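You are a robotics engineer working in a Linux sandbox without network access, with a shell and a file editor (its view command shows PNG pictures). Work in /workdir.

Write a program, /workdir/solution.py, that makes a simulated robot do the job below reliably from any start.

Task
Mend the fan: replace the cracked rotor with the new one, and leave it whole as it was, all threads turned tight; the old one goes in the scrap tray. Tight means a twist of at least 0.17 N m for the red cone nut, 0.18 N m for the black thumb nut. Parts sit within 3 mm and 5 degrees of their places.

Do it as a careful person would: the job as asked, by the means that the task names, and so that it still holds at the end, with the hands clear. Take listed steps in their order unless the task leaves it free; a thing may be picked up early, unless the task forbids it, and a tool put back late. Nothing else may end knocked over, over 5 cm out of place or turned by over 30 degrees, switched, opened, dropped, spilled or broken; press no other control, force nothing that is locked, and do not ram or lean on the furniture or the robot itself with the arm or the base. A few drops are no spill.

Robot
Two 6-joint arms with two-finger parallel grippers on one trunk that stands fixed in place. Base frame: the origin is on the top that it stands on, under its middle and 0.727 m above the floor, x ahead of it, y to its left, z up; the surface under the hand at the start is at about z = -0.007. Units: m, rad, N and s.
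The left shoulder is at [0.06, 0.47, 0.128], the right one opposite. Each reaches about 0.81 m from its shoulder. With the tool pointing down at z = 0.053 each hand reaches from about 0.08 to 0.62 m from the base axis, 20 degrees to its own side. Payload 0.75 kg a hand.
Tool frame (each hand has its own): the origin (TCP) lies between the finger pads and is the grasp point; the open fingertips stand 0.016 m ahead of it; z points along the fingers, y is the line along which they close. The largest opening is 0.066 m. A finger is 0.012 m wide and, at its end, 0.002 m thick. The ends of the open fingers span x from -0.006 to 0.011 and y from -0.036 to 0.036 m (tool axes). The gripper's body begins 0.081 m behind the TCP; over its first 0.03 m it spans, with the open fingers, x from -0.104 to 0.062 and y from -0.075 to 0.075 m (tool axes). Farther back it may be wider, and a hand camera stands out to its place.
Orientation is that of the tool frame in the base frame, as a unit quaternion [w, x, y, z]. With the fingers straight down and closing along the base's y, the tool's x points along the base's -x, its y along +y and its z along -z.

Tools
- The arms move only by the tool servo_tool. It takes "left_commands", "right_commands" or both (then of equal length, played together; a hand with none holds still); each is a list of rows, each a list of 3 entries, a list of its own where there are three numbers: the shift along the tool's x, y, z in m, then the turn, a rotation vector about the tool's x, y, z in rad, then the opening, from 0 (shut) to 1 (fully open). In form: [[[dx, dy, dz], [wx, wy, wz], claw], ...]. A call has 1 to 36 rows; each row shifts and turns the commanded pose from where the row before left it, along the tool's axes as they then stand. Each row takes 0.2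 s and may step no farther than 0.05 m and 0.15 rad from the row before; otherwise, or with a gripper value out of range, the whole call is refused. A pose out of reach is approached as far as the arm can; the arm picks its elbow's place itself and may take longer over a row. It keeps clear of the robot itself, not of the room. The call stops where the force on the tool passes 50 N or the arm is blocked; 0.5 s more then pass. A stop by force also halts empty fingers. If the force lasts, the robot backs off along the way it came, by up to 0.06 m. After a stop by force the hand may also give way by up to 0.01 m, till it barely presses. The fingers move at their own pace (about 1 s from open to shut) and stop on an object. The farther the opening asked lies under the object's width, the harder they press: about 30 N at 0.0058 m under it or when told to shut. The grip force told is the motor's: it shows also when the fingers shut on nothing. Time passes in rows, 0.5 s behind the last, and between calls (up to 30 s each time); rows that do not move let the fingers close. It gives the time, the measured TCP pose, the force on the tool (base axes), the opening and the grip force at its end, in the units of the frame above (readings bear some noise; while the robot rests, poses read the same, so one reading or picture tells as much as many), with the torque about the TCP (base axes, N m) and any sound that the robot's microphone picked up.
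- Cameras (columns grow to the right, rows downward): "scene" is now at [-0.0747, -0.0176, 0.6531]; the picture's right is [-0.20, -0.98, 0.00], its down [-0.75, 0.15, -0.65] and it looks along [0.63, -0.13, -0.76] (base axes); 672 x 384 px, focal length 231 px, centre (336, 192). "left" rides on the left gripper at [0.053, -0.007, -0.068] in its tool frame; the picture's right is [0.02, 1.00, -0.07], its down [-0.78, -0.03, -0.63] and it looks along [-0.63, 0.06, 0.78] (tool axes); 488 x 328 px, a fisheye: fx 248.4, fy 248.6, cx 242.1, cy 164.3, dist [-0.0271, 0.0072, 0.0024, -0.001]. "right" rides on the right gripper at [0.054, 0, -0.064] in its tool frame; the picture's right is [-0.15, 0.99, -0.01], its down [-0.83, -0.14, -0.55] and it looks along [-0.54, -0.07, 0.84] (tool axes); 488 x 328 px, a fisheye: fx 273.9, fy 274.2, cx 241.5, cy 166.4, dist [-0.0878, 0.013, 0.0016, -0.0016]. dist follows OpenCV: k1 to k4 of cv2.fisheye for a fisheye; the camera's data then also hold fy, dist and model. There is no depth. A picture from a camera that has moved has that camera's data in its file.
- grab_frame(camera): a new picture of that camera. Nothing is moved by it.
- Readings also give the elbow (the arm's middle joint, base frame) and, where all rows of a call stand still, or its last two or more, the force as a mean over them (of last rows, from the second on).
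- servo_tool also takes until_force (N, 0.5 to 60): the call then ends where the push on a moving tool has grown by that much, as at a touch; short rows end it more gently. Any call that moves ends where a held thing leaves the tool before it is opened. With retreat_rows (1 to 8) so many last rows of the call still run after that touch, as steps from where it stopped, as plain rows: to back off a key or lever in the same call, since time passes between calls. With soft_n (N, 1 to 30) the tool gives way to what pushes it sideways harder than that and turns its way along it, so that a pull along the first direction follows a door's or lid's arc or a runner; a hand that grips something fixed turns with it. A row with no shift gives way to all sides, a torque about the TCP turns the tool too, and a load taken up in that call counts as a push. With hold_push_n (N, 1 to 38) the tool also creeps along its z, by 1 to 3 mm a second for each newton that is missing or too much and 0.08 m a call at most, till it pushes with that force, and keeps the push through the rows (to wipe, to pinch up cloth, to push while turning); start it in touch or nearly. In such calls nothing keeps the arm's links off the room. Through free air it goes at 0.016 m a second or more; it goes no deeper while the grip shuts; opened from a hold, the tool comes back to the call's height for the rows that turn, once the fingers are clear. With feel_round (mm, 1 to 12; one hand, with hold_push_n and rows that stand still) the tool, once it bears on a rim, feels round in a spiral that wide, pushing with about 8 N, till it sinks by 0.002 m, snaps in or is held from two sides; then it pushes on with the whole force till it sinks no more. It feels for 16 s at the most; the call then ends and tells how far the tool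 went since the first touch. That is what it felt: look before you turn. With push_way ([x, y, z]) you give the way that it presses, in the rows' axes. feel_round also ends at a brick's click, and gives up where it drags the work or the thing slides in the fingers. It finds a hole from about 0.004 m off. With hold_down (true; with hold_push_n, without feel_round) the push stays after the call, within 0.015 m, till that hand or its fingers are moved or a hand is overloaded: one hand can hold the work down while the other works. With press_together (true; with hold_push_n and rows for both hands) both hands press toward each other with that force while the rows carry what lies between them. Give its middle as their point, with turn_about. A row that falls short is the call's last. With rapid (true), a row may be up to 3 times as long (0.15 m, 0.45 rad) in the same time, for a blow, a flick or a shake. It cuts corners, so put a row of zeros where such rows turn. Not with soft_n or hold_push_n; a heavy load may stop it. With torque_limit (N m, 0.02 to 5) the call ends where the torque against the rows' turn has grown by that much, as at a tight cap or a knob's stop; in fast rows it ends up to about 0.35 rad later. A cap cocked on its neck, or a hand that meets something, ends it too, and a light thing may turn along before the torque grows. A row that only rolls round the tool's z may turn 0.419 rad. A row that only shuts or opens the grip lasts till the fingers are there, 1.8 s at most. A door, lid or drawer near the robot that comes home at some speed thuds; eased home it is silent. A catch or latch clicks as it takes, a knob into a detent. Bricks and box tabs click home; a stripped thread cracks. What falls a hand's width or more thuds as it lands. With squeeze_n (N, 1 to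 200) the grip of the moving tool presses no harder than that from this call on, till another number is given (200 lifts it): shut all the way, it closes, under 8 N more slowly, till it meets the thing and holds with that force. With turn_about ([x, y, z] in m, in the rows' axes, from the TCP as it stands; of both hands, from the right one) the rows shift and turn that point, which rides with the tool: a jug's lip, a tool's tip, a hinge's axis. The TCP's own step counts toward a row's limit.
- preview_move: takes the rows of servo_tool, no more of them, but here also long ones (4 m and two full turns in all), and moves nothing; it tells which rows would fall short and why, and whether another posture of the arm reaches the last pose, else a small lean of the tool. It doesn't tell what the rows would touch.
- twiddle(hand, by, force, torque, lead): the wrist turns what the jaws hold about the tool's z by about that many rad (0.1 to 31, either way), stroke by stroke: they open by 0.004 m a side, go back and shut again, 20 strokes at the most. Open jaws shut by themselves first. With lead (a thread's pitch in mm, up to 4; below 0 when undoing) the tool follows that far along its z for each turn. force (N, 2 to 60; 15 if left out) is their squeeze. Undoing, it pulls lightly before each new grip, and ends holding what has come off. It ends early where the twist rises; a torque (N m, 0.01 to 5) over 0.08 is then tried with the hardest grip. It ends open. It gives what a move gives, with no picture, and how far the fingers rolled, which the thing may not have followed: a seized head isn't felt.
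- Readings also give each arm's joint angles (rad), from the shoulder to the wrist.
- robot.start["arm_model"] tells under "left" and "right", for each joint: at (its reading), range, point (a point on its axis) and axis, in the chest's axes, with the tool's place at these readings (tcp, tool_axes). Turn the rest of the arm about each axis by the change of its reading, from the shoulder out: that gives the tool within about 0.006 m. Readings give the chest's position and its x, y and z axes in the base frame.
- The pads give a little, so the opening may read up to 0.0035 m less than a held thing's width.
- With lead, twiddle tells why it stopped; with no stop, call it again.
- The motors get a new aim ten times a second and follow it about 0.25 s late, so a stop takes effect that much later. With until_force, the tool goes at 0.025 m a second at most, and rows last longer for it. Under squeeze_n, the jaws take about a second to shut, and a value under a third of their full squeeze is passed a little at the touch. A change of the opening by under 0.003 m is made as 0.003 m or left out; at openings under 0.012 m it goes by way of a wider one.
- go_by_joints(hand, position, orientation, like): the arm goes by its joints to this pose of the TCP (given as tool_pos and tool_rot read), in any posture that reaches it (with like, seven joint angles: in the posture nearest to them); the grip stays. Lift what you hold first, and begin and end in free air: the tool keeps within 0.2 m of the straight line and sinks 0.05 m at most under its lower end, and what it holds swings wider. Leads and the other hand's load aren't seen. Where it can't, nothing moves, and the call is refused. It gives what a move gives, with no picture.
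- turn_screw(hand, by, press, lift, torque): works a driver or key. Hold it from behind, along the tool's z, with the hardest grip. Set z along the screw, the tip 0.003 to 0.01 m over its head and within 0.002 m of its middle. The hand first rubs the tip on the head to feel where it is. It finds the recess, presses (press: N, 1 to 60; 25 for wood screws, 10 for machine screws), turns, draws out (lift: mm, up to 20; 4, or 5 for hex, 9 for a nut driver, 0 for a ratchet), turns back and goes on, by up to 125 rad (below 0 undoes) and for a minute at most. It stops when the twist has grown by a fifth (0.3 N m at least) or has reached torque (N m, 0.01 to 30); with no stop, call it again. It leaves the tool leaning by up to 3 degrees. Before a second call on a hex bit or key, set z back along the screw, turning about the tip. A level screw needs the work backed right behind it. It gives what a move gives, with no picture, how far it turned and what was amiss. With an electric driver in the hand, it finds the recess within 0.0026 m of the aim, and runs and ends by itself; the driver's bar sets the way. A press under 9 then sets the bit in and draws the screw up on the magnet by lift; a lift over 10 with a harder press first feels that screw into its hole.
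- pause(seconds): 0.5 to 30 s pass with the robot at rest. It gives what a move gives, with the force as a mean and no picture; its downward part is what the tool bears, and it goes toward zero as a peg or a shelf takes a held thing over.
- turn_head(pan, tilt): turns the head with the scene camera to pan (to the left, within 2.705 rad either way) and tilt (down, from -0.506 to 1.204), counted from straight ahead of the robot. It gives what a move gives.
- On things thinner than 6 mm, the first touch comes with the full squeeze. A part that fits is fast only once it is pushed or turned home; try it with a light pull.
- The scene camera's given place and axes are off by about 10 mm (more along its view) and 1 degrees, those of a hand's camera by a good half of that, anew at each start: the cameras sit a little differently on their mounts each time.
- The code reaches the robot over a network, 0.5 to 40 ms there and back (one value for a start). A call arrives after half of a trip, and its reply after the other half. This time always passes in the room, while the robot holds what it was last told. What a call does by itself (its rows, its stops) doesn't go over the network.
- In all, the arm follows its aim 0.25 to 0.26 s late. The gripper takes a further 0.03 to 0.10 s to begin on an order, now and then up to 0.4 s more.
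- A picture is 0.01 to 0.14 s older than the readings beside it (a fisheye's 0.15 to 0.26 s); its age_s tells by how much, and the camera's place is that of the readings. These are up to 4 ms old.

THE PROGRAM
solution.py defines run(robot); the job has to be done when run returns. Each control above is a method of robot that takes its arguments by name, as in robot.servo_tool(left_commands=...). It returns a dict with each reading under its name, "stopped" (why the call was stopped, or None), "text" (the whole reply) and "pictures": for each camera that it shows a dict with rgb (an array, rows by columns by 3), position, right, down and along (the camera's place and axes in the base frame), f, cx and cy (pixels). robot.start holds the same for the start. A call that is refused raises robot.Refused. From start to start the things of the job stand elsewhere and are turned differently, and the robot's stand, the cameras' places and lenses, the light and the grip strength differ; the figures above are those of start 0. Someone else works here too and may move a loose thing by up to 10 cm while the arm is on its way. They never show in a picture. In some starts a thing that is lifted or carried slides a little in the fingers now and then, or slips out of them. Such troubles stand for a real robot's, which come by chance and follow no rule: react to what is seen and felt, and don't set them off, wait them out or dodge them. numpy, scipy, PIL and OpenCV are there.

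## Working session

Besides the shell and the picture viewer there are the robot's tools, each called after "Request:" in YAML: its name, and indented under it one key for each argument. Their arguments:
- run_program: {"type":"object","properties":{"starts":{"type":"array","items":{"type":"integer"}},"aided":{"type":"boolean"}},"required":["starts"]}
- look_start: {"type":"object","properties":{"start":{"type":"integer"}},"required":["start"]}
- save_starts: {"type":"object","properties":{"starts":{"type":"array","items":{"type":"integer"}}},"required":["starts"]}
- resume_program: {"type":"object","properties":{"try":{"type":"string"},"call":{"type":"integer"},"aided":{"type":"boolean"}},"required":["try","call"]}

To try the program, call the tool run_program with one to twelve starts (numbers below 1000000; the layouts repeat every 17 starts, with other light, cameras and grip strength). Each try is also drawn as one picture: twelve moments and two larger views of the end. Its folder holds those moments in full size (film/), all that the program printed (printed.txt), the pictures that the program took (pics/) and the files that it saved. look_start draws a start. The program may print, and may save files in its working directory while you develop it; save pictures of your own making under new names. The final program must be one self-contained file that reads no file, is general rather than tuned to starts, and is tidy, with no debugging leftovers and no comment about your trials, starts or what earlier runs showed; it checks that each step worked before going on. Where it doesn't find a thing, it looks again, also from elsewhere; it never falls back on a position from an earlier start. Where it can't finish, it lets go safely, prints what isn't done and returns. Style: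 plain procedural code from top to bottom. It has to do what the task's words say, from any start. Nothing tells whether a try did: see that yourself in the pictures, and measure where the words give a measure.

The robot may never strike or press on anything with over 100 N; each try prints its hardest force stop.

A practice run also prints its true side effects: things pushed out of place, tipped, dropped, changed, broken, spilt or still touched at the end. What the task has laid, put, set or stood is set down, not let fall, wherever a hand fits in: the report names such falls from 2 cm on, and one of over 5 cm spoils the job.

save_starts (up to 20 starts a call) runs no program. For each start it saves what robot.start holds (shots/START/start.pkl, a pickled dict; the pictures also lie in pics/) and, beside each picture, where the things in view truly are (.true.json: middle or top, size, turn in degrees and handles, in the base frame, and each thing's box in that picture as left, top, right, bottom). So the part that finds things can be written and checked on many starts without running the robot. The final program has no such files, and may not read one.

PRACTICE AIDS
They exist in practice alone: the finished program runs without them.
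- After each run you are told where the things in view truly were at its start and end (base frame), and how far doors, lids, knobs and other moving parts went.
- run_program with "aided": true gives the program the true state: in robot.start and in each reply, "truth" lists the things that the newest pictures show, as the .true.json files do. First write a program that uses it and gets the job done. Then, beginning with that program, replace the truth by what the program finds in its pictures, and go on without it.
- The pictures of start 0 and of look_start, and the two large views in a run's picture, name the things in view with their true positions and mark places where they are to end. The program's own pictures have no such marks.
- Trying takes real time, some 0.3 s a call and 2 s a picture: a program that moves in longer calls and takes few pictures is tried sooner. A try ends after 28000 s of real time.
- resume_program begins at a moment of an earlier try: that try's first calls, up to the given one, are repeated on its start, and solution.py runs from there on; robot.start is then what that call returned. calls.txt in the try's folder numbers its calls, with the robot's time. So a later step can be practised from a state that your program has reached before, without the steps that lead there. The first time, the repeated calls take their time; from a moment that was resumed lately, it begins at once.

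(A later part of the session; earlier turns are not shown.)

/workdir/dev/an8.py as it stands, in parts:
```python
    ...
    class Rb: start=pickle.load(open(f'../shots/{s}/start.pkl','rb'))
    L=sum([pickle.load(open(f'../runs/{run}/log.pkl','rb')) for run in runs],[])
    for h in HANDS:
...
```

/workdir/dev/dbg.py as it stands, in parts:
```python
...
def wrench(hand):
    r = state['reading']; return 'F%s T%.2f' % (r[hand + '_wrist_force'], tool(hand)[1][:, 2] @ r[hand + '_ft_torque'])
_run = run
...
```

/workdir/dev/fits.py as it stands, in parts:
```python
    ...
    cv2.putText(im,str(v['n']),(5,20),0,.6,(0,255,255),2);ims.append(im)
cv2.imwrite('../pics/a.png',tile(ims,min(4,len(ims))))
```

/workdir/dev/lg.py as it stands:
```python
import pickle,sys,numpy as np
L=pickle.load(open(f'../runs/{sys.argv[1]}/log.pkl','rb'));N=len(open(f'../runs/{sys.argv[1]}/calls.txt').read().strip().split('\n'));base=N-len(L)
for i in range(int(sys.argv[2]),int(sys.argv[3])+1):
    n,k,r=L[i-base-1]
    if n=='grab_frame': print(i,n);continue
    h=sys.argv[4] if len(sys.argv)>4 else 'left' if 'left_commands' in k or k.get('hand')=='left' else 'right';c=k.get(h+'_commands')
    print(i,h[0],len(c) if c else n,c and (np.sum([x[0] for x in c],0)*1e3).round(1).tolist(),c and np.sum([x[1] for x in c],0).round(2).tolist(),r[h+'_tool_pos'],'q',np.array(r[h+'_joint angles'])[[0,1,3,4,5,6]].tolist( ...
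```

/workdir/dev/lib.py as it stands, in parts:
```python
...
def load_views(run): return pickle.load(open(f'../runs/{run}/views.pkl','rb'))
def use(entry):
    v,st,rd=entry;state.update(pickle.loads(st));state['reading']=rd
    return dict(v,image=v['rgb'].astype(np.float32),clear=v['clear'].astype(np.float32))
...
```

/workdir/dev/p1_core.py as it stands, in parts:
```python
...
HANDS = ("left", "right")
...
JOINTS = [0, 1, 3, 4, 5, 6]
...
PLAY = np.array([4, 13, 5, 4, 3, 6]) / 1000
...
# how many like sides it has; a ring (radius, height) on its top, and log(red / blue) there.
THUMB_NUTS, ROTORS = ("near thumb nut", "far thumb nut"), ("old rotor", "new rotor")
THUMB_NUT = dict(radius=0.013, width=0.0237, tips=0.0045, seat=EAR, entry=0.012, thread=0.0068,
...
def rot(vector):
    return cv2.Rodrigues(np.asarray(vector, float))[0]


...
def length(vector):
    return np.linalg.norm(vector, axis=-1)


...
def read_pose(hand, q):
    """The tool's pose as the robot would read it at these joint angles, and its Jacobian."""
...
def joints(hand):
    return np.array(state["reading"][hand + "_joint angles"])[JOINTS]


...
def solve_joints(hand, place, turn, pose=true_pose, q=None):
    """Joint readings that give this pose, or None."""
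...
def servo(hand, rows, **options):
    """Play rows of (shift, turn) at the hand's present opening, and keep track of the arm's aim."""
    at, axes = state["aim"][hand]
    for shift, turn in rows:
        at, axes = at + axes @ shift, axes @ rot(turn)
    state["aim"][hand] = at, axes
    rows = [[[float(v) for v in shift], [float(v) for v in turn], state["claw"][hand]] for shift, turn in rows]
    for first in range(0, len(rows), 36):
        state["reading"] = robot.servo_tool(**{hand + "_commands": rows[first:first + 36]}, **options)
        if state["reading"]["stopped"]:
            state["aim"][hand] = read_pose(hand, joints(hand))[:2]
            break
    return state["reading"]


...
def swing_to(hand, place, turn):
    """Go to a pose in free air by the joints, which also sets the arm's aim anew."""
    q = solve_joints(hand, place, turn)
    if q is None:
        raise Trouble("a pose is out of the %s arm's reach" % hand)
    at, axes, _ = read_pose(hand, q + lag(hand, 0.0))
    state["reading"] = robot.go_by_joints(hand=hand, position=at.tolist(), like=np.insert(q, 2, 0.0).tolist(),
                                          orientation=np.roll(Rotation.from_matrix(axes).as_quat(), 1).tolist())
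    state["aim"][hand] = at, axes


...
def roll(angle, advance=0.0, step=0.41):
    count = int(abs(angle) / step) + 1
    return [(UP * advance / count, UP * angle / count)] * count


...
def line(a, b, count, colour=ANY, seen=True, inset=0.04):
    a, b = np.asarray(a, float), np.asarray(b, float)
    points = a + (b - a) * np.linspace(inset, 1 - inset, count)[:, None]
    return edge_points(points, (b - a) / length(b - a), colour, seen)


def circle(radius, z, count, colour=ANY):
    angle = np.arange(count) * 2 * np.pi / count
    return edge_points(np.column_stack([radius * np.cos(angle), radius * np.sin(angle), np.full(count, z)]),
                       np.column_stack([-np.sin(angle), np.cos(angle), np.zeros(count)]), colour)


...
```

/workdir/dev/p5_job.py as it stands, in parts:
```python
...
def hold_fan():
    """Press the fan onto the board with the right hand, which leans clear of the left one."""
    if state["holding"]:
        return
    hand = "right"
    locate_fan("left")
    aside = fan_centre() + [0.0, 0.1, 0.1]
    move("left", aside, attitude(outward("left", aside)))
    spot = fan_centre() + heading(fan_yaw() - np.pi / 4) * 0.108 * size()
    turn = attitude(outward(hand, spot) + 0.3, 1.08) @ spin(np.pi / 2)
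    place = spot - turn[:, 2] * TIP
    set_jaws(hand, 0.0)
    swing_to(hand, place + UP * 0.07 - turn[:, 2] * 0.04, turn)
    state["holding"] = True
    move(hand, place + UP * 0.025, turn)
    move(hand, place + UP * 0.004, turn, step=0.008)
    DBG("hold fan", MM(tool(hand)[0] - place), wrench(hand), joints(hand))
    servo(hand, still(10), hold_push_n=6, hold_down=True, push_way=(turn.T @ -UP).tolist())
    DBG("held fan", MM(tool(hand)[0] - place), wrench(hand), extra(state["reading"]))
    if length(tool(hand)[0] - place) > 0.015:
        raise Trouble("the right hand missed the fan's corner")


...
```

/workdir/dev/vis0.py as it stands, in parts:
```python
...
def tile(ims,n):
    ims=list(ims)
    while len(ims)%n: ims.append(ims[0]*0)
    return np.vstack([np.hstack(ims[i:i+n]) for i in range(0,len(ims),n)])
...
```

```bash
cd /workdir/dev; grep -v -e ' search ' -e ' fit ' ../runs/016_start0/dbg.txt | sed -n '22,400p' | sed 's/  */ /g; s/thumb nut/tn/' | awk '/tightening the far/{exit} {print}' | grep -v -e ' grip .*[tn][nu]t\? ' | cut -c1-170
```

```text
[77 113s] grip guard -0.3 F[1.4, -0.9, -0.3] T0.02
[78 115s] lifted [-2. 3.2 7. ] F[1.1, -1.4, -11.2] T-0.00
[79 119s] carried [-0.9 4.5 3.7] F[-2.6, 5.5, -11.8] T0.10
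[80 120s] set [ 0. 6. -1.3] F[-2.9, 7.0, 3.9] T0.02
[84 128s] track 84 False [0.85 0.91 0.93 0.88] 0.8876 79.0 0.6923 [ 0.4 -0. 0. -4.2 0.5] [0. 0.4 0.4] ([0.302, 0.025, 0.043], -26.0, 0)
[84 128s] CHECK taking off the near tn
[86 130s] track 86 False [0.81 0.91 0.94 0.88] 0.8791 80.0 0.7547 [-0. -0. 0. -0.1 0.2] [-0.2 0.2 -0. ] ([0.302, 0.025, 0.043], -26.0, 0)
[91 140s] hold fan [ 0.1 -0.3 3. ] F[-0.2, 0.1, -2.5] T-0.04 [ 0.764 0.201 2.26 2.251 0.548 -0.948]
[92 142s] held fan [2.1 2.8 0.8] F[-1.3, -3.4, 7.0] T0.09 
[95 146s] track 95 False [0.79 0.88 0. 0.8 ] 0.8197 50.0 0.3947 [ 0.1 0.6 -0.1 1.6 0.6] [ 0. 0.3 -0.2] ([0.302, 0.025, 0.043], -26.0, 0)
[100 153s] nut near tn [-0.6 -0.8 -0.2] [0.9 0.4 0.4] ([0.206, -0.008, 0.079], -26.0, 0)
[103 161s] nut near tn [-0.6 -0.1 0.6] [-0.7 1. 0.4] ([0.206, -0.008, 0.08], -66.0, 0)
[107 170s] nut near tn [-0.8 0.3 1.6] [1.1 0.9 0.5] ([0.205, -0.007, 0.081], -106.0, 0)
[111 179s] nut near tn [-0.8 0.2 2.5] [0.2 0.1 0.4] ([0.205, -0.007, 0.082], -146.0, 0)
[114 187s] nut near tn [-0.6 0.2 3.6] [ 0.1 -0.3 1.2] ([0.205, -0.007, 0.083], 174.0, 0)
[117 195s] nut near tn [-0.1 -1. 5.1] [-1.5 1.1 0.5] ([0.205, -0.007, 0.084], 137.0, 0)
[121 204s] nut near tn [-0.6 -1.1 6.1] [-0.7 0. 1.2] ([0.205, -0.008, 0.084], 97.0, 0)
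[124 212s] nut near tn [-0. -1.6 6.4] [-1. 0.3 1.7] ([0.205, -0.008, 0.084], 58.0, 0)
[128 220s] pull [ 0.3 -0.8 21.2] F[1.5, -5.5, -0.4] T0.03
[132 229s] hold near tn 0.8919 [-2.3 0.2 23.1] was [-1.7 -0. 22.7] [-0.001 -0.3161] ([0.211, 0.217, 0.044], -126.0, 0)
[135 233s] down [-1.6 1.3 -0.4] F[-0.4, -0.6, 0.4] T-0.04
[138 236s] loose near tn 138 [206.2 221.8 3.6] -0.3 [0.1026 0.0789] ([0.21, 0.22, 0.009], -126.0, 0)
[138 236s] CHECK taking off the far tn
[142 243s] track 142 False [0.67 0. 0. 0.9 ] 0.8125 26.0 1.0 [-2.3 0.5 0. 6.4 -0.1] [-0. -0.1 -0.1] ([0.3, 0.025, 0.043], -26.0, 0)
[147 249s] nut far tn [ 1.1 -0.4 -0.2] [-1.2 2.1 -0.5] ([0.396, 0.059, 0.079], -25.0, 0)
[151 258s] nut far tn [ 1.4 -0.8 0.8] [-1. 0.8 -0. ] ([0.396, 0.059, 0.08], -64.0, 0)
[155 268s] nut far tn [0.3 0.2 1.7] [ 0.6 -0.1 0.7] ([0.396, 0.06, 0.081], -104.0, 0)
[158 276s] nut far tn [ 1.4 -0.3 3.1] [-0.8 0.1 -0.2] ([0.396, 0.059, 0.082], -144.0, 0)
[161 284s] nut far tn [ 1. -0.2 4.1] [-0. 0.4 -0.6] ([0.396, 0.06, 0.083], 177.0, 0)
[164 292s] nut far tn [ 1.7 -0.1 5. ] [-0.9 0.6 1.2] ([0.396, 0.06, 0.084], 137.0, 0)
[167 300s] nut far tn [ 1.9 -0.1 5.7] [-1.2 -0.1 3. ] ([0.396, 0.06, 0.084], 97.0, 0)
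[176 315s] nut far tn [ 2.7 -1. 6.3] [-0.8 1.1 2.7] ([0.397, 0.059, 0.084], 55.0, 0)
[182 325s] pull [-0.7 -0.2 18.8] F[0.5, -1.1, -0.7] T-0.02
[186 334s] hold far tn 0.9714 [-3.6 0.3 23.2] was [-2.2 -0. 24.2] [0.3316 0.2779] ([0.22, 0.279, 0.045], -144.0, 0)
[195 346s] down [-0.8 -0.9 -0.9] F[1.9, -3.5, -0.8] T-0.03
[198 349s] loose far tn 198 [217.2 278.9 3.7] -0.3 [ 0.3057 -0.0351] ([0.221, 0.278, 0.009], -144.0, 0)
[198 349s] CHECK taking off the guard
[202 355s] track 202 False [0.93 0.94 1. 0.86] 0.9239 85.0 0.6458 [ 1.6 1. 0. -14. -0.2] [-0.3 -0.1 0.3] ([0.302, 0.027, 0.043], -27.0, 0)
[207 362s] grip guard -0.4 F[-1.8, 4.1, 0.1] T0.06
[208 364s] pull [-0.1 -0.9 18.2] F[-4.3, 7.0, -2.6] T-0.09
[212 370s] hold guard 0.8496 [ 1.1 0.4 41.8] was [ 0. -0. 42.] [ 0.6444 -0.3075] ([0.367, 0.291, 0.047], 14.0, 1)
[217 377s] down [-0.2 0.7 -1.1] F[-0.5, 0.1, 2.8] T-0.06
[220 380s] loose guard 220 [367.6 290.7 3. ] -1.0 [-0.0677 0.0224] ([0.372, 0.289, 0.02], 14.0, 0)
[220 380s] CHECK taking off the cone nut
[225 388s] track 225 False [0.96 1. 1. 0.92] 0.9651 83.0 0.617 [ 0.2 0.7 0. -0.9 -0. ] [ 0.2 0.2 -0.1] ([0.302, 0.027, 0.043], -27.0, 0)
[229 394s] nut cone nut [-0.5 -0.2 -0.4] [ 2.3 -0.4 -0.3] ([0.302, 0.027, 0.066], -26.0, 0)
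[235 406s] nut cone nut [-0.6 0. 0.4] [ 0.3 -0.2 0.4] ([0.302, 0.027, 0.067], -66.0, 0)
[238 414s] nut cone nut [-0.6 -0.6 1.3] [ 0.2 -0.3 1.1] ([0.302, 0.027, 0.068], -107.0, 0)
[241 422s] nut cone nut [-0.4 -0.1 2.3] [ 0.2 -0.4 1.9] ([0.302, 0.027, 0.069], -146.0, 0)
[246 432s] nut cone nut [-0.1 -0.3 3.2] [ 0. -0.1 2.1] ([0.302, 0.027, 0.07], 174.0, 0)
[253 445s] nut cone nut [-0.5 -0.2 4.2] [-0. 0.7 1. ] ([0.302, 0.027, 0.071], 134.0, 0)
[256 453s] nut cone nut [-0.3 -0.1 4.8] [0.6 0.6 0.8] ([0.302, 0.027, 0.071], 95.0, 0)
[259 461s] nut cone nut [-0.4 -0.2 5. ] [1. 0.6 2.4] ([0.302, 0.027, 0.071], 54.0, 0)
[265 473s] nut cone nut [-0.4 -0.3 5.1] [ 0.3 -0.3 2.1] ([0.302, 0.027, 0.071], 15.0, 0)
[272 484s] pull [ 0.2 -0.4 23.2] F[0.2, -1.6, 0.3] T0.01
[276 493s] hold cone nut 0.9362 [-1. 0.3 21.6] was [-0.2 -0. 19.6] [-0.2366 0.2387] ([0.208, 0.341, 0.051], -162.0, 0)
[285 505s] down [-5.4 2.7 -0.5] F[1.8, -0.7, -2.1] T0.06
[288 508s] loose cone nut 288 [202.7 342.4 2.3] -1.8 [ 0.6546 -0.4688] ([0.207, 0.342, 0.013], -163.0, 0)
[288 508s] CHECK putting the old rotor in the scrap tray
[295 520s] loose tray 295 None None None ([0.377, -0.228, 0.012], -79.0, 0)
[295 520s] loose tray 295 [ 377. -225.9 2.7] -1.4 [-0.1567 -0.2359] ([0.377, -0.228, 0.012], -79.0, 0)
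[299 528s] track 299 False [0.91 0.93 0.89 0. ] 0.9155 65.0 1.0 [-0.3 -0.6 0.1 -0.6 0.4] [-0.1 -0.1 0.5] ([0.302, 0.027, 0.043], -27.0, 0)
[305 535s] grip old rotor 0.4 F[1.4, 0.6, 0.5] T-0.03
[306 537s] pull [-0.8 -0.3 16. ] F[5.2, 8.5, 1.0] T0.02
[310 544s] hold old rotor 0.8611 [ 0. 0.4 30.6] was [-0.5 0. 30.7] [ 0.5767 -0. ] ([0.377, -0.231, 0.053], -60.0, 0)
[310 544s] loose tray 310 [ 377.1 -226.4 2.8] -1.3 [-0.2145 -0.2917] ([0.377, -0.228, 0.012], -79.0, 0)
[312 546s] hold old rotor 0.8598 [ 0.1 0.4 30.5] was [ 0. 0.4 30.6] [ 0.5596 -0.0765] ([0.377, -0.231, 0.046], -61.0, 0)
[315 551s] down [ 1. 1.4 -0.1] F[0.8, 0.2, 3.2] T0.00
[318 554s] loose old rotor 318 [ 377.9 -225.3 6.2] 2.1 [-0.0872 -0.0314] ([0.379, -0.229, 0.017], -61.0, 0)
[321 559s] loose tray 321 [ 377.2 -226.5 2.7] -1.5 [-0.154 -0.2883] ([0.377, -0.228, 0.012], -79.0, 0)
[321 559s] CHECK fitting the new rotor
[324 563s] loose new rotor 324 [ 221.4 -289.3 3. ] -1.1 [-0.1635 0.0217] ([0.224, -0.29, 0.013], -8.0, 0)
[327 567s] loose new rotor 327 [ 221.2 -288.6 3.1] -1.0 [-0.0684 -0.0674] ([0.224, -0.29, 0.013], -8.0, 0)
[330 572s] grip new rotor -0.3 F[1.1, 1.0, 0.0] T0.04
[334 581s] hold new rotor 0.8393 [ 0.4 0.4 36.4] was [-0.1 0. 30.5] [-1.257 0.0924] ([0.305, 0.027, 0.091], 17.0, 2)
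[334 581s] track 334 False [0.9 1. 0.96 0. ] 0.9481 73.0 1.0 [-0.3 -0.7 0. -0.4 -0. ] [-0.1 0.1 0.1] ([0.302, 0.027, 0.043], -27.0, 0)
[336 582s] hold new rotor 0.8214 [ 0.4 0.4 36.6] was [ 0.4 0.4 36.4] [-1.2294 0.0219] ([0.305, 0.028, 0.076], 19.0, 1)
[336 582s] track 336 False [0.9 1. 1. 0. ] 0.9583 69.0 1.0 [ 0.1 0.4 -0. 0.1 -0. ] [-0.1 -0. -0. ] ([0.302, 0.027, 0.043], -27.0, 0)
[343 592s] slide 26.8 [ 0.8 -0.8 23.9] F[1.8, 2.8, -0.7] T-0.04
[344 593s] slide 19.6 [ 1. 0.4 22.6] F[1.4, 0.7, 4.1] T-0.07
[345 595s] slide 12.4 [ 0.9 0.6 22.5] F[0.7, 2.4, 9.7] T0.06
[347 597s] hold new rotor 0.8319 [ 0.8 0.4 36.6] was [ 0.4 0.4 36.6] [-2.0907 -0.0649] ([0.305, 0.027, 0.08], 19.0, 1)
[347 597s] track 347 False [0.9 1. 0.95 0. ] 0.9452 69.0 1.0 [-0.1 0. -0. -0.2 -0. ] [0. 0. 0.] ([0.302, 0.027, 0.043], -27.0, 0)
[354 606s] slide 26.8 [ 2.4 0.9 33.4] F[-1.6, -2.6, 4.5] T0.01
[356 607s] hold new rotor 0.8407 [ 0.7 0.5 36.6] was [ 0.8 0.4 36.6] [-2.1561 -0.1103] ([0.305, 0.027, 0.081], 19.0, 0)
[356 607s] track 356 False [0.9 1. 0.95 0. ] 0.9452 69.0 1.0 [-0. 0.2 0. 0. -0. ] [-0. 0.1 0.1] ([0.302, 0.027, 0.043], -27.0, 0)
[363 616s] slide 26.8 [-1.4 2.8 33.4] F[-1.0, -1.0, 1.8] T-0.05
[365 618s] hold new rotor 0.8584 [ 1. 0.5 36.5] was [ 0.7 0.5 36.6] [-2.783 -0.1406] ([0.304, 0.027, 0.081], 19.0, 1)
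[365 618s] track 365 False [0.9 0.95 0.95 0. ] 0.9315 68.0 1.0 [-0.1 0. 0. 0.2 -0. ] [ 0. 0.1 -0.2] ([0.302, 0.027, 0.043], -27.0, 0)
[370 625s] slide 26.8 [-0.5 -0.4 22.1] F[2.2, 2.0, -0.7] T0.03
[371 626s] slide 19.6 [ 0.3 -0.7 16.5] F[3.8, 7.5, 0.1] T0.03
[372 628s] slide 12.4 [ 0.1 -0.9 10.1] F[-0.3, -0.3, -2.5] T0.02
[373 629s] slide 5.2 [-0.2 -0.6 3.9] F[1.2, 3.3, -0.4] T0.05
[374 630s] slide -2.0 [ 0.2 -0.6 -0.2] F[1.1, 0.7, -0.1] T0.06
[377 634s] track 377 False [0.93 0.97 1. 0. ] 0.9595 71.0 1.0 [ 0.1 0.3 0. -0.5 0. ] [0. 0.2 0.1] ([0.302, 0.027, 0.043], -27.0, 0)
[377 634s] seated new rotor [ 0.5 -0.5 -0.3] [-0.0839 -0.0313] ([0.305, 0.028, 0.044], 19.0, 0)
[377 634s] CHECK tightening the cone nut
[382 643s] track 382 False [0.92 0.86 1. 1. ] 0.9425 82.0 0.6809 [ 0.3 0.3 0. 0.6 -0. ] [-0.2 0.4 0. ] ([0.302, 0.027, 0.043], -27.0, 0)
[387 653s] hold fan [-0.3 -0.9 3.6] F[0.8, 0.8, -1.0] T0.05 [ 0.77 0.201 2.262 2.251 0.546 -0.948]
[388 656s] held fan [2.3 2.7 1.9] F[-1.3, -2.1, 7.7] T0.08 
[391 660s] loose cone nut 391 [202.1 342.4 2.5] -1.7 [ 0.5834 -0.3769] ([0.207, 0.342, 0.013], -163.0, 0)
[393 662s] loose cone nut 393 [202.5 342.5 2.6] -1.5 [ 0.5487 -0.3466] ([0.207, 0.342, 0.013], -163.0, 0)
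[406 681s] hold cone nut 0.9149 [ 4.5 0.3 17.9] was [ 4.7 0. 18.3] [-0.216 -0.1257] ([0.305, 0.024, 0.096], 177.0, 2)
[406 681s] track 406 False [0.88 0.95 1. 0.9 ] 0.9241 73.0 0.641 [-0.1 -0.1 0. 1.7 0. ] [-0.1 0. 0.1] ([0.302, 0.027, 0.043], -27.0, 0)
[408 683s] hold cone nut 0.8936 [ 4.3 0.3 18.1] was [ 4.5 0.3 17.9] [-0.3839 -0.3153] ([0.305, 0.024, 0.077], 178.0, 1)
[408 683s] track 408 False [0.95 0.9 0. 0.83] 0.9016 55.0 0.5625 [ 0.2 -0.1 -0. 1. 0. ] [-0.2 -0.1 0.1] ([0.302, 0.027, 0.043], -27.0, 0)
[415 692s] slide 5.1 [ 2.6 -4.6 10.6] F[-2.1, 2.8, 3.3] T-0.03
[417 694s] hold cone nut 0.8723 [ 4.4 0.3 18.1] was [ 4.3 0.3 18.1] [-0.7234 -0.1323] ([0.303, 0.025, 0.077], 177.0, 1)
[417 694s] track 417 False [0.9 0.95 0.75 0.88] 0.9242 61.0 0.5484 [-0.2 0.1 0. -0. 0. ] [ 0. -0. -0.1] ([0.302, 0.027, 0.043], -27.0, 0)
[424 703s] slide 5.1 [ 4.9 -4.7 10.5] F[0.0, 1.0, 3.3] T0.01
[426 704s] hold cone nut 0.8723 [ 4.4 0.3 18. ] was [ 4.4 0.3 18.1] [-0.9346 -0.0402] ([0.302, 0.025, 0.08], 177.0, 1)
[426 704s] track 426 False [1. 0.86 1. 0.72] 0.8873 63.0 0.5758 [ 0.1 -0.1 0. -0.8 -0. ] [0.1 0. 0. ] ([0.302, 0.027, 0.043], -27.0, 0)
[433 713s] slide 5.1 [ 0.3 -2.2 10.1] F[0.0, 0.4, 5.0] T-0.01
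[435 715s] hold cone nut 0.9362 [ 4.4 0.2 18. ] was [ 4.4 0.3 18. ] [-0.7728 0.0344] ([0.302, 0.026, 0.075], 177.0, 0)
[435 715s] track 435 False [0.95 0.95 1. 0.82] 0.9275 64.0 0.5161 [ 0.1 -0.1 0. -1.4 -0. ] [-0.1 -0. -0.2] ([0.302, 0.027, 0.043], -27.0, 0)
[442 724s] slide 5.1 [ 1.6 -3. 9.9] F[1.4, -4.4, 8.2] T0.04
[444 725s] hold cone nut 0.8511 [ 4.4 0.3 18. ] was [ 4.4 0.2 18. ] [-1.2938 0.1129] ([0.302, 0.027, 0.081], 177.0, 0)
[444 725s] track 444 False [0.95 0.91 1. 0.83] 0.9178 67.0 0.5455 [-0. 0.1 0. 1. 0. ] [ 0. -0.2 0. ] ([0.302, 0.027, 0.043], -27.0, 0)
[448 731s] slide 5.1 [-0.1 0.1 4.6] F[1.6, -1.9, 0.5] T-0.06
[450 733s] nut cone nut [-0.7 0.2 5.3] [ 2.5 -2.2 -3.5] ([0.302, 0.027, 0.071], 177.0, 0)
[453 739s] stroke 0.08 0.03 -2.494 F[-0.3, 0.1, -0.3] T-0.08 
[455 743s] nut cone nut [-0.8 0.7 4. ] [ 1.5 -1.5 0.2] ([0.302, 0.027, 0.071], -126.0, 0)
[458 748s] stroke 0.12 -0.01 -2.513 F[-0.4, -0.5, 3.0] T-0.12 
[460 752s] nut cone nut [-0.8 0.8 3. ] [-0.1 -1. -0.4] ([0.302, 0.027, 0.07], -69.0, 0)
[462 756s] stroke 0.08 -0.1 -2.489 F[0.1, -0.9, 0.2] T-0.08 
[464 760s] nut cone nut [-0.9 1. 2.1] [-0.3 -0.3 -0. ] ([0.302, 0.027, 0.069], -11.0, 0)
[466 769s] stroke 0.1 -0.09 -2.515 F[-0.6, 2.2, 1.1] T-0.10 
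[468 773s] nut cone nut [-0.8 0.9 1.3] [ 0.5 -1.3 -0.1] ([0.302, 0.027, 0.068], 46.0, 0)
[471 783s] stroke 0.09 -0.02 -2.515 F[-1.4, 3.6, 0.4] T-0.09 
[473 787s] nut cone nut [-0.4 0.3 0.4] [-1. -0.1 -0.1] ([0.302, 0.027, 0.067], 102.0, 0)
[475 796s] stroke 0.08 -0.07 -2.499 F[-1.9, 2.0, 0.1] T-0.08 
[477 800s] nut cone nut [-0.9 1.1 -0.4] [ 0.1 -0.5 -0.7] ([0.302, 0.027, 0.067], 159.0, 0)
[479 803s] stroke -0.23 -0.1 1.963 F[0.8, 1.2, -0.2] T0.23 stopped in row 7 (left hand): the torque grew by the amount asked; the commanded pose is now the measured one
[479 803s] nip -0.23 -0.1 1.963
[480 804s] nip 0.45 -0.1 1.941
[483 807s] track 483 False [0.91 0.92 0.96 0.25] 0.9091 70.0 1.0 [ 0.9 1.7 -0.1 -22.4 -0. ] [ 0.4 -0. 0. ] ([0.303, 0.028, 0.043], -28.0, 0)
[483 807s] seated cone nut [ 0.4 0.4 -1.1] [0.0044 0.006 ] ([0.303, 0.028, 0.066], 114.0, 0)
[483 807s] CHECK fitting the guard
[487 813s] loose guard 487 [367.4 291. 3. ] -1.1 [0.141 0.0177] ([0.372, 0.289, 0.02], 14.0, 0)
[490 817s] loose guard 490 [367.6 291.2 3.1] -1.0 [0.2491 0.0284] ([0.372, 0.289, 0.02], 14.0, 0)
[499 829s] grip guard -0.6 F[3.2, -1.4, 0.3] T0.01
[502 835s] hold guard 0.8053 [ 2.5 0.4 44.1] was [ 2.4 0. 43.7] [-1.928 -0.8972] ([0.304, 0.028, 0.128], -28.0, 0)
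[502 835s] track 502 False [0.73 0.72 0.76 0.3 ] 0.6607 37.0 0.7 [ 0.7 -0.9 0. -6.1 -0.1] [-0.1 -0.6 0.1] ([0.303, 0.028, 0.043], -28.0, 0)
[504 838s] hold guard 0.7788 [ 2.5 0.5 44.1] was [ 2.5 0.4 44.1] [-2.1021 -0.8638] ([0.306, 0.025, 0.111], -28.0, 2)
[504 838s] track 504 False [0.38 1. 1. 0.77] 0.8167 49.0 0.5641 [-0.3 0.2 0. 4.1 -0. ] [-0.1 0.3 0.1] ([0.303, 0.028, 0.043], -28.0, 0)
[511 847s] slide 6.7 [ 1.3 -1.7 14.2] F[2.1, -4.7, 6.7] T0.05
[513 848s] hold guard 0.7193 [ 3.5 0.3 44.1] was [ 2.5 0.5 44.1] [-4.0416 -0.7821] ([0.305, 0.027, 0.105], -28.0, 1)
[513 848s] track 513 False [0.62 1. 1. 0.62] 0.8154 53.0 0.4167 [ 0.8 -1.5 -0. -7.3 -0.1] [-1. 0.2 -0.3] ([0.303, 0.028, 0.043], -28.0, 0)
[520 857s] slide 6.7 [ 2.2 -2.6 14.3] F[1.6, -4.8, 4.4] T0.02
[522 859s] hold guard 0.7434 [ 3.5 0.6 44.1] was [ 3.5 0.3 44.1] [-4.3008 -0.6889] ([0.304, 0.028, 0.108], -28.0, 1)
[522 859s] track 522 False [0.5 0.94 1. 0.46] 0.7541 46.0 0.5526 [-0.8 2.1 0. 5.3 -0. ] [0.5 0.2 0.2] ([0.303, 0.028, 0.043], -28.0, 0)
[524 862s] slide 6.7 [-0.6 0.4 8.9] F[-0.9, 0.9, -1.9] T-0.05
[525 864s] slide -2.0 [-1. -1.1 -0.1] F[4.5, -6.2, 2.2] T0.05
[528 867s] track 528 False [0.93 0.94 1. 0.86] 0.9247 86.0 0.6667 [-0.2 -0.5 -0. 3.9 -0. ] [ 0.2 -0.3 0.1] ([0.303, 0.028, 0.043], -28.0, 0)
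[528 867s] seated guard [-1. -0.4 0.6] [0.6559 0.2048] ([0.303, 0.028, 0.087], -28.0, 0)
```

```bash
cd /workdir/dev && grep -v -e ' search ' -e ' fit ' ../runs/016_start3/dbg.txt | tail -14 | sed 's/  */ /g; s/thumb nut/tn/' | cut -c1-170; tail -1 ../runs/016_start0/dbg.txt
```

```text
[264 475s] nut cone nut [-0.4 0.3 5.2] [1.3 0.2 3. ] ([0.302, 0.023, 0.075], 7.0, 0)
[267 481s] grip cone nut 0.3 F[-1.6, 3.2, 0.1] T0.08
[269 485s] nut cone nut [0. 0. 5.4] [ 0.5 -0.4 3. ] ([0.302, 0.022, 0.075], -32.0, 0)
[273 493s] grip cone nut 0.3 F[-2.1, 5.0, 1.0] T0.06
[274 495s] pull [ 1.4 -2.4 24.2] F[0.6, -2.8, 0.9] T0.06
[278 503s] hold cone nut 0.9375 [ 0.5 0. 21.5] was [ 0.5 0. 20.7] [-1.2397 -0.1252] ([0.328, 0.222, 0.045], 146.0, 1)
[287 515s] down [-2.5 2. -1.6] F[-0.4, 0.7, -0.1] T0.07
[290 518s] loose cone nut 290 [331.1 222.1 -2.2] -2.1 [ 0.0871 -0.0871] ([0.33, 0.221, 0.011], 146.0, 0)
[290 518s] CHECK putting the old rotor in the scrap tray
[297 530s] loose tray 297 [ 397.8 -246.4 -0.3] -0.2 [-0.3464 0.0836] ([0.396, -0.248, 0.011], 83.0, 0)
[301 538s] track 301 False [1. 0.94 1. 0. ] 0.9677 60.0 1.0 [-0.7 0.7 0.2 -3.3 0.4] [ 0. -0.1 0.2] ([0.302, 0.022, 0.043], -26.0, 0)
[305 542s] grip old rotor 0.6 F[0.9, 1.5, 0.6] T-0.01
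[306 544s] pull [-0.4 -0.8 13.3] F[0.9, 0.0, -3.6] T0.00
[309 549s] real 1247 cpu 17
[721 1198s] real 2381 cpu 51
```

```bash
cd /workdir/dev && grep -v -e ' search ' -e ' fit ' ../runs/016_start0/dbg.txt | sed 's/  */ /g; s/thumb nut/tn/' | awk '/tightening the far/{p=1} p{print}' | grep -v -e ' grip .*[tn][nu]t\? ' -e ' track ' | cut -c1-130; python3 lg.py 016_start0 393 415 | cut -c1-200;  python3 lg.py 016_start0 477 482 | cut -c1-200
```

```text
[528 867s] CHECK tightening the far tn
[531 873s] loose far tn 531 [216.5 278.8 4.3] 0.2 [0.278 0.0155] ([0.222, 0.278, 0.009], -144.0, 0)
[534 876s] loose far tn 534 [216.7 279.2 4.2] 0.1 [ 0.29 -0.0122] ([0.222, 0.278, 0.009], -144.0, 0)
[544 892s] hold far tn 0.8788 [ 0.3 0.1 21.1] was [ 0.6 0. 20.7] [-0.5317 0.5361] ([0.4, 0.061, 0.113], -144.0, 1)
[546 894s] hold far tn 0.8182 [ 0.8 0.2 20.5] was [ 0.3 0.1 21.1] [-0.6822 1.1353] ([0.401, 0.06, 0.094], -144.0, 0)
[553 905s] slide 4.5 [ 0.5 -0. 11.5] F[-1.1, 0.3, 4.8] T-0.05
[555 907s] hold far tn 0.9091 [ 0.7 -0. 20.7] was [ 0.8 0.2 20.5] [-1.0571 1.6225] ([0.4, 0.059, 0.094], -144.0, 1)
[561 917s] slide 4.5 [ 2.7 -0.8 11.6] F[2.0, -3.7, 8.2] T-0.00
[563 918s] hold far tn 0.9091 [ 0.7 -0.1 20.8] was [ 0.7 -0. 20.7] [-1.5431 1.6033] ([0.4, 0.057, 0.096], -144.0, 1)
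[570 929s] slide 4.5 [-0.5 1.3 6.7] F[-2.9, 3.3, -1.5] T-0.01
[572 932s] nut far tn [ 0. -0. 5.5] [-0.9 1.2 4. ] ([0.4, 0.058, 0.084], -144.0, 0)
[578 941s] stroke 0.09 0.02 -2.51 F[0.6, -0.5, -0.6] T-0.10 
[580 944s] nut far tn [ 0.4 -0.3 4.4] [ 0.2 -0.2 2.2] ([0.4, 0.058, 0.084], -88.0, 0)
[584 951s] stroke 0.05 0.0 -2.512 F[-0.9, 1.6, -0.6] T-0.05 
[586 955s] nut far tn [0.3 0.1 3.3] [ 1.3 -1.3 1. ] ([0.4, 0.059, 0.083], -31.0, 0)
[590 962s] stroke 0.1 0.05 -2.506 F[-4.5, 4.6, -0.8] T-0.11 
[592 966s] nut far tn [ 1. -0.2 2.5] [1. 1. 0.9] ([0.401, 0.058, 0.082], 26.0, 0)
[595 976s] stroke 0.09 -0.02 -2.512 F[2.1, -3.1, 0.7] T-0.09 
[597 980s] nut far tn [1.2 0.6 1.6] [ 0.4 1.6 -1.1] ([0.401, 0.059, 0.081], 83.0, 0)
[601 992s] stroke 0.09 0.01 -2.508 F[0.3, -0.1, 0.2] T-0.09 
[603 995s] nut far tn [1.9 0.3 0.6] [0.6 1. 1.2] ([0.402, 0.059, 0.08], 141.0, 0)
[605 1005s] stroke 0.07 -0.05 -2.505 F[0.4, -0.6, 0.4] T-0.07 
[607 1008s] nut far tn [ 1.6 0.9 -0.2] [0.1 0.7 1.1] ([0.402, 0.059, 0.08], -163.0, 0)
[609 1012s] stroke -0.39 -0.08 1.588 F[-0.3, 0.0, -0.3] T0.39 stopped in row 9 (left hand): the torque grew by the amount asked; t
[609 1012s] nip -0.39 -0.08 1.588
[610 1013s] nip 0.47 -0.08 1.567
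[613 1016s] seated far tn [-0.3 -0.2 0.8] [-0.0066 -0.001 ] ([0.402, 0.059, 0.079], 139.0, 0)
[613 1016s] CHECK tightening the near tn
[617 1022s] loose near tn 617 [205.9 221.2 3.6] -0.5 [0.1048 0.1207] ([0.21, 0.221, 0.009], -126.0, 0)
[619 1024s] loose near tn 619 [206.3 221.3 3.6] -0.6 [0.1255 0.1024] ([0.21, 0.221, 0.009], -126.0, 0)
[631 1041s] hold near tn 0.9474 [ 3.2 -0.2 24.6] was [ 3. 0. 23.5] [-0.8638 1.9519] ([0.21, 0.001, 0.117], -143.0, 1)
[633 1044s] hold near tn 0.7297 [ 3.3 -0.2 24.5] was [ 3.2 -0.2 24.6] [-0.9481 1.5588] ([0.211, 0.001, 0.098], -142.0, 1)
[640 1053s] slide 4.5 [ 3.3 -2.3 11.5] F[0.6, -1.8, 7.3] T-0.02
[642 1054s] hold near tn 0.8421 [ 3.3 -0.2 24.6] was [ 3.3 -0.2 24.5] [-1.3281 1.5317] ([0.209, 0.0, 0.096], -143.0, 1)
[649 1066s] slide 4.5 [ 4. -0.3 11.3] F[-0.4, 0.0, 7.1] T0.03
[651 1068s] hold near tn 0.7568 [ 3.4 -0.2 24.5] was [ 3.3 -0.2 24.6] [-1.367 1.2643] ([0.209, 0.0, 0.097], -143.0, 1)
[656 1076s] slide 4.5 [-0.3 0.6 7. ] F[0.9, 0.8, 0.4] T0.05
[658 1079s] nut near tn [-0.6 -0.5 5.6] [ 1.1 -1.7 5.4] ([0.207, 0.002, 0.084], -146.0, 0)
[662 1086s] stroke 0.05 0.01 -2.503 F[0.0, -0.2, 0.1] T-0.05 
[664 1090s] nut near tn [-1.1 -1.8 4.3] [ 1.2 -0.5 1.5] ([0.207, 0.001, 0.084], -90.0, 0)
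[667 1095s] stroke 0.07 0.02 -2.506 F[0.9, -0.3, -0.3] T-0.07 
[669 1099s] nut near tn [-1.2 -1.9 3.3] [ 0.8 -0.7 1.2] ([0.207, 0.0, 0.083], -32.0, 0)
[671 1103s] stroke 0.09 -0.04 -2.499 F[-1.7, 1.7, -0.1] T-0.09 
[673 1107s] nut near tn [-1.4 -1.9 2.2] [ 1.4 -1. 1.9] ([0.207, 0.0, 0.082], 25.0, 0)
[676 1118s] stroke 0.07 0.01 -2.517 F[-1.1, 0.0, 0.8] T-0.07 
[678 1122s] nut near tn [-1.4 -2. 1.2] [ 0.7 -0. 1.7] ([0.206, 0.0, 0.081], 82.0, 0)
[681 1132s] stroke 0.12 0.06 -2.512 F[0.3, -2.5, 2.8] T-0.12 
[683 1136s] nut near tn [-1.5 -2.3 0.6] [0.8 0.6 0.7] ([0.206, 0.0, 0.08], 139.0, 0)
[685 1145s] stroke 0.07 -0.07 -2.508 F[0.1, -0.6, 0.3] T-0.07 
[687 1148s] nut near tn [-1.3 -2.1 -0.2] [-0.1 -0.2 1.1] ([0.206, 0.0, 0.079], -162.0, 0)
[689 1152s] stroke -0.3 -0.06 1.805 F[1.8, -1.4, 0.6] T0.30 stopped in row 8 (left hand): the torque grew by the amount asked; the
[689 1152s] nip -0.3 -0.06 1.805
[690 1153s] nip 0.42 -0.06 1.787
[693 1156s] seated near tn [-2.2 -0.7 1.2] [-0.0093 -0.0003] ([0.206, 0.0, 0.079], 145.0, 0)
[693 1156s] CHECK putting the fan back
[710 1180s] grip guard 0.0 F[1.5, -5.9, -0.4] T-0.21
[711 1182s] lifted [-3.3 6.5 3. ] F[-1.1, 3.4, -11.9] T-0.04
[712 1185s] carried [-5.6 5.6 6.2] F[1.8, -2.5, -11.6] T-0.06
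[713 1187s] set [-8.3 6.7 -4. ] F[-1.1, 1.1, 6.8] T0.00
[717 1193s] CHECK clearing the hands
[721 1198s] CHECK end
[721 1198s] real 2381 cpu 51
393 grab_frame
394 l 4 [1.0, -0.3, 23.8] [0.0, -0.0, -0.0] [0.2089, 0.3366, 0.0254] q [0.747, -0.262, 2.601, -0.023, 0.782, 0.058] F [0.8, -0.6, -2.2] 0.02 w 0.0455 
395 l 3 [-0.0, -0.4, 9.0] [0.0, -0.0, 0.0] [0.2101, 0.3358, 0.0177] q [0.747, -0.237, 2.615, -0.026, 0.735, 0.059] F [0.7, -0.9, 2.7] -0.01 w 0.0454 
396 l 3 [0.1, -0.2, 2.4] [0.0, 0.01, -0.0] [0.2101, 0.3358, 0.0177] q [0.744, -0.237, 2.615, -0.021, 0.735, 0.054] F [-0.9, 1.3, 7.6] 0.03 w 0.0454 
397 l 3 [-0.3, -0.3, -0.3] [0.0, -0.0, -0.0] [0.2095, 0.3353, 0.0178] q [0.745, -0.237, 2.615, -0.017, 0.735, 0.059] F [-1.7, 0.5, 0.8] 0.06 w 0.0455 
398 l 3 [-0.4, -0.1, -0.3] [-0.0, -0.0, -0.0] [0.2088, 0.3349, 0.0179] q [0.745, -0.237, 2.613, -0.01, 0.737, 0.04] F [-2.4, 2.5, 6.1] 0.02 w 0.0455 
399 l 3 [-0.9, -0.1, -0.7] [0.0, -0.0, 0.0] [0.2111, 0.3323, 0.0194] q [0.745, -0.236, 2.606, -0.009, 0.735, 0.051] F [-1.1, -0.4, 2.0] 0.05 w 0.0455 
400 l 3 [0.4, 0.3, -0.4] [-0.0, 0.01, -0.0] [0.2101, 0.3336, 0.0194] q [0.745, -0.236, 2.604, -0.01, 0.747, 0.052] F [-1.2, -0.1, 1.1] 0.05 w 0.0455 
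401 l 3 [0.1, 0.0, -0.4] [-0.0, 0.0, -0.0] [0.2106, 0.3338, 0.0194] q [0.745, -0.236, 2.604, -0.016, 0.745, 0.052] F [-0.4, 1.4, 1.0] -0.05 w 0.0455 
402 l 1 [0.0, 0.0, 0.0] [0.0, 0.0, 0.0] [0.2105, 0.3339, 0.0194] q [0.745, -0.236, 2.604, -0.014, 0.745, 0.052] F [-0.7, 0.1, 1.3] 0.04 w 0.0272 
403 l 11 [-13.6, 1.2, -120.9] [-0.0, -0.03, -0.0] [0.2132, 0.3318, 0.1386] q [0.749, -0.501, 2.347, -0.017, 1.248, 0.052] F [-1.4, 2.2, -1.3] 0.03 w 0.0272 
404 l 16 [-297.4, -138.5, 18.9] [0.02, -0.01, 0.33] [0.3037, 0.0132, 0.1229] q [1.087, 0.567, 1.093, -0.017, 1.445, 0.051] F [2.9, -3.0, -1.0] -0.08 w 0.0272 
405 l 6 [2.2, -0.5, 28.0] [0.0, -0.0, 0.0] [0.3043, 0.0124, 0.1017] q [1.087, 0.569, 1.162, -0.017, 1.356, 0.059] F [-0.4, 1.1, 0.4] -0.01 w 0.0272 
406 grab_frame
407 l 7 [1.4, -0.8, 20.0] [-0.0, 0.0, 0.0] [0.3049, 0.0127, 0.082] q [1.087, 0.586, 1.196, -0.021, 1.311, 0.061] F [0.6, -1.1, 3.5] 0.01 w 0.0272 
408 grab_frame
409 l 3 [0.4, 0.0, 0.6] [0.0, 0.01, 0.0] [0.3032, 0.0119, 0.0819] q [1.089, 0.586, 1.197, -0.017, 1.311, 0.058] F [0.2, -1.1, 2.3] 0.05 w 0.0272 
410 l 3 [0.2, 0.1, -0.2] [-0.0, -0.0, -0.0] [0.303, 0.0117, 0.0825] q [1.089, 0.586, 1.194, -0.017, 1.314, 0.059] F [0.6, -0.9, 0.9] 0.01 w 0.0272 
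411 l 3 [-0.1, 0.3, -1.0] [-0.0, -0.0, -0.0] [0.304, 0.0121, 0.0851] q [1.089, 0.588, 1.183, -0.021, 1.325, 0.065] F [-2.3, 4.0, 0.4] 0.07 w 0.0272 
412 l 3 [-0.0, -0.4, -0.4] [0.0, 0.0, 0.0] [0.303, 0.0109, 0.0868] q [1.089, 0.588, 1.176, -0.016, 1.33, 0.052] F [0.1, 0.0, 1.1] -0.07 w 0.0272 
413 l 3 [0.2, 0.5, -0.6] [-0.0, 0.0, -0.0] [0.3024, 0.0131, 0.0853] q [1.089, 0.59, 1.182, -0.017, 1.337, 0.061] F [-2.7, 3.9, 0.0] 0.06 w 0.0272 
414 l 3 [0.8, -0.1, 1.5] [-0.0, 0.0, -0.0] [0.3032, 0.0124, 0.0854] q [1.089, 0.59, 1.182, -0.017, 1.332, 0.061] F [-1.1, 0.7, 1.1] 0.01 w 0.0272 
415 l 6 [0.8, -0.3, 7.9] [0.0, -0.02, 0.0] [0.3038, 0.0112, 0.0825] q [1.089, 0.571, 1.223, -0.019, 1.272, 0.061] F [-2.1, 2.8, 3.3] 0.03 w 0.0272 
477 grab_frame
478 l 1 [0.0, 0.0, 0.0] [0.0, 0.0, 0.0] [0.2988, 0.02, 0.0735] q [1.091, 0.572, 1.25, -0.023, 1.288, 2.789] F [1.7, -2.4, 1.0] -0.09 w 0.0275 
479 l 36 [0.0, 0.0, 0.9] [0.0, 0.0, 5.3] [0.3005, 0.0212, 0.0734] q [1.087, 0.574, 1.248, -0.023, 1.292, 1.963] F [0.8, 1.2, -0.2] -0.23 w 0.0275 stopped in row 7 (left hand): the torque grew by the a
480 l 1 [0.0, 0.0, 0.0] [0.0, 0.0, 0.06] [0.3005, 0.0212, 0.0735] q [1.087, 0.574, 1.248, -0.023, 1.292, 1.941] F [-0.2, 0.3, -0.3] 0.45 w 0.0275 
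481 l 1 [0.0, 0.0, 0.0] [0.0, 0.0, 0.0] [0.3005, 0.0212, 0.0735] q [1.087, 0.574, 1.248, -0.023, 1.292, 1.922] F [-0.6, -0.1, 0.4] 0.1 w 0.0455 
482 l 7 [1.3, -5.5, -45.5] [0.03, 0.01, -0.02] [0.3014, 0.0186, 0.1183] q [1.089, 0.532, 1.168, -0.021, 1.388, 1.936] F [-1.4, 1.2, -1.6] 0.01 w 0.0455 
```

```bash
cd /workdir/dev && cat > an12.py <<'E'
from lib import *
def samples(run):
    L=pickle.load(open(f'../runs/{run}/log.pkl','rb'));V=load_views(run);use(V[-1]);aim={};prev={};out=[]
    for i,(n,k,r) in enumerate(L):
        if n=='grab_frame': continue
        Q={h:np.array(r[h+'_joint angles'])[JOINTS] for h in HANDS}
        if n=='go_by_joints': aim[k['hand']]=(np.array(k['position']),Rotation.from_quat(np.roll(k['orientation'],-1)).as_matrix())
        if n=='servo_tool':
            h='left' if 'left_commands' in k else 'right';rows=k[h+'_commands']
            if r['stopped'] or 'hold_push_n' in k: aim.pop(h,None)
            if h in aim:
                A=[aim[h]]
                for s,t,c in rows: A.append((A[-1][0]+A[-1][1]@s,A[-1][1]@rot(t)))
                aim[h]=A[-1];nz=[length(np.r_[s,t])>1e-7 for s,t,c in rows]
                if any(nz):
                    u=max(j for j in range(len(nz)) if nz[j])
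                    if u>=2 and not nz[u-1]:
                        pk,fin,st=[solve_joints(h,*a,read_pose,q) for a,q in((A[u],Q[h]),(A[-1],Q[h]),(A[0],prev[h]))]
                        if st is not None and pk is not None: out.append(dict(i=i+1,h=h,q=Q[h],q0=prev[h],pk=pk,fin=fin,st=st,n=u-1,F=r[h+'_wrist_force'],J=read_pose(h,Q[h])[2]))
        prev=Q
    return out
if __name__=='__main__':
  ims=[]
  for run in sys.argv[1:]:
    S=samples(run)
    for h in HANDS:
        for j in range(6):
            im=np.full((220,300,3),255,np.uint8);cv2.line(im,(0,110-(60 if j==1 else 0)),(300,110-(60 if j==1 else 0)),(200,200,200));sc=3 if j==1 else 6
            for t in range(-60,61,10): cv2.line(im,(0,110-(60 if j==1 else 0)-t*sc),(8,110-(60 if j==1 else 0)-t*sc),(0,0,0))
            for s in S:
                if s['h']==h and abs(s['q'][j]-s['q0'][j])>0.0025 and abs(s['pk'][j]-s['fin'][j])>PLAY[j]*.3:
                    x=abs(s['J'][2,1])*500;e=(s['pk'][j]-s['q'][j])*1e3
                    cv2.circle(im,(int(x),int(110-(60 if j==1 else 0)-e*sc)),2,(0,0,255) if s['pk'][j]>s['fin'][j] else (255,0,0),-1 if s['n']>1 else 1)
            cv2.putText(im,f'{run[-6:]} {h} j{j}',(10,212),0,.4,(0,0,0));ims.append(im)
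  cv2.imwrite('../pics/a.png',tile(ims,6))
E
python3 an12.py 016_start0 016_start3
```

```text
(no output)
```

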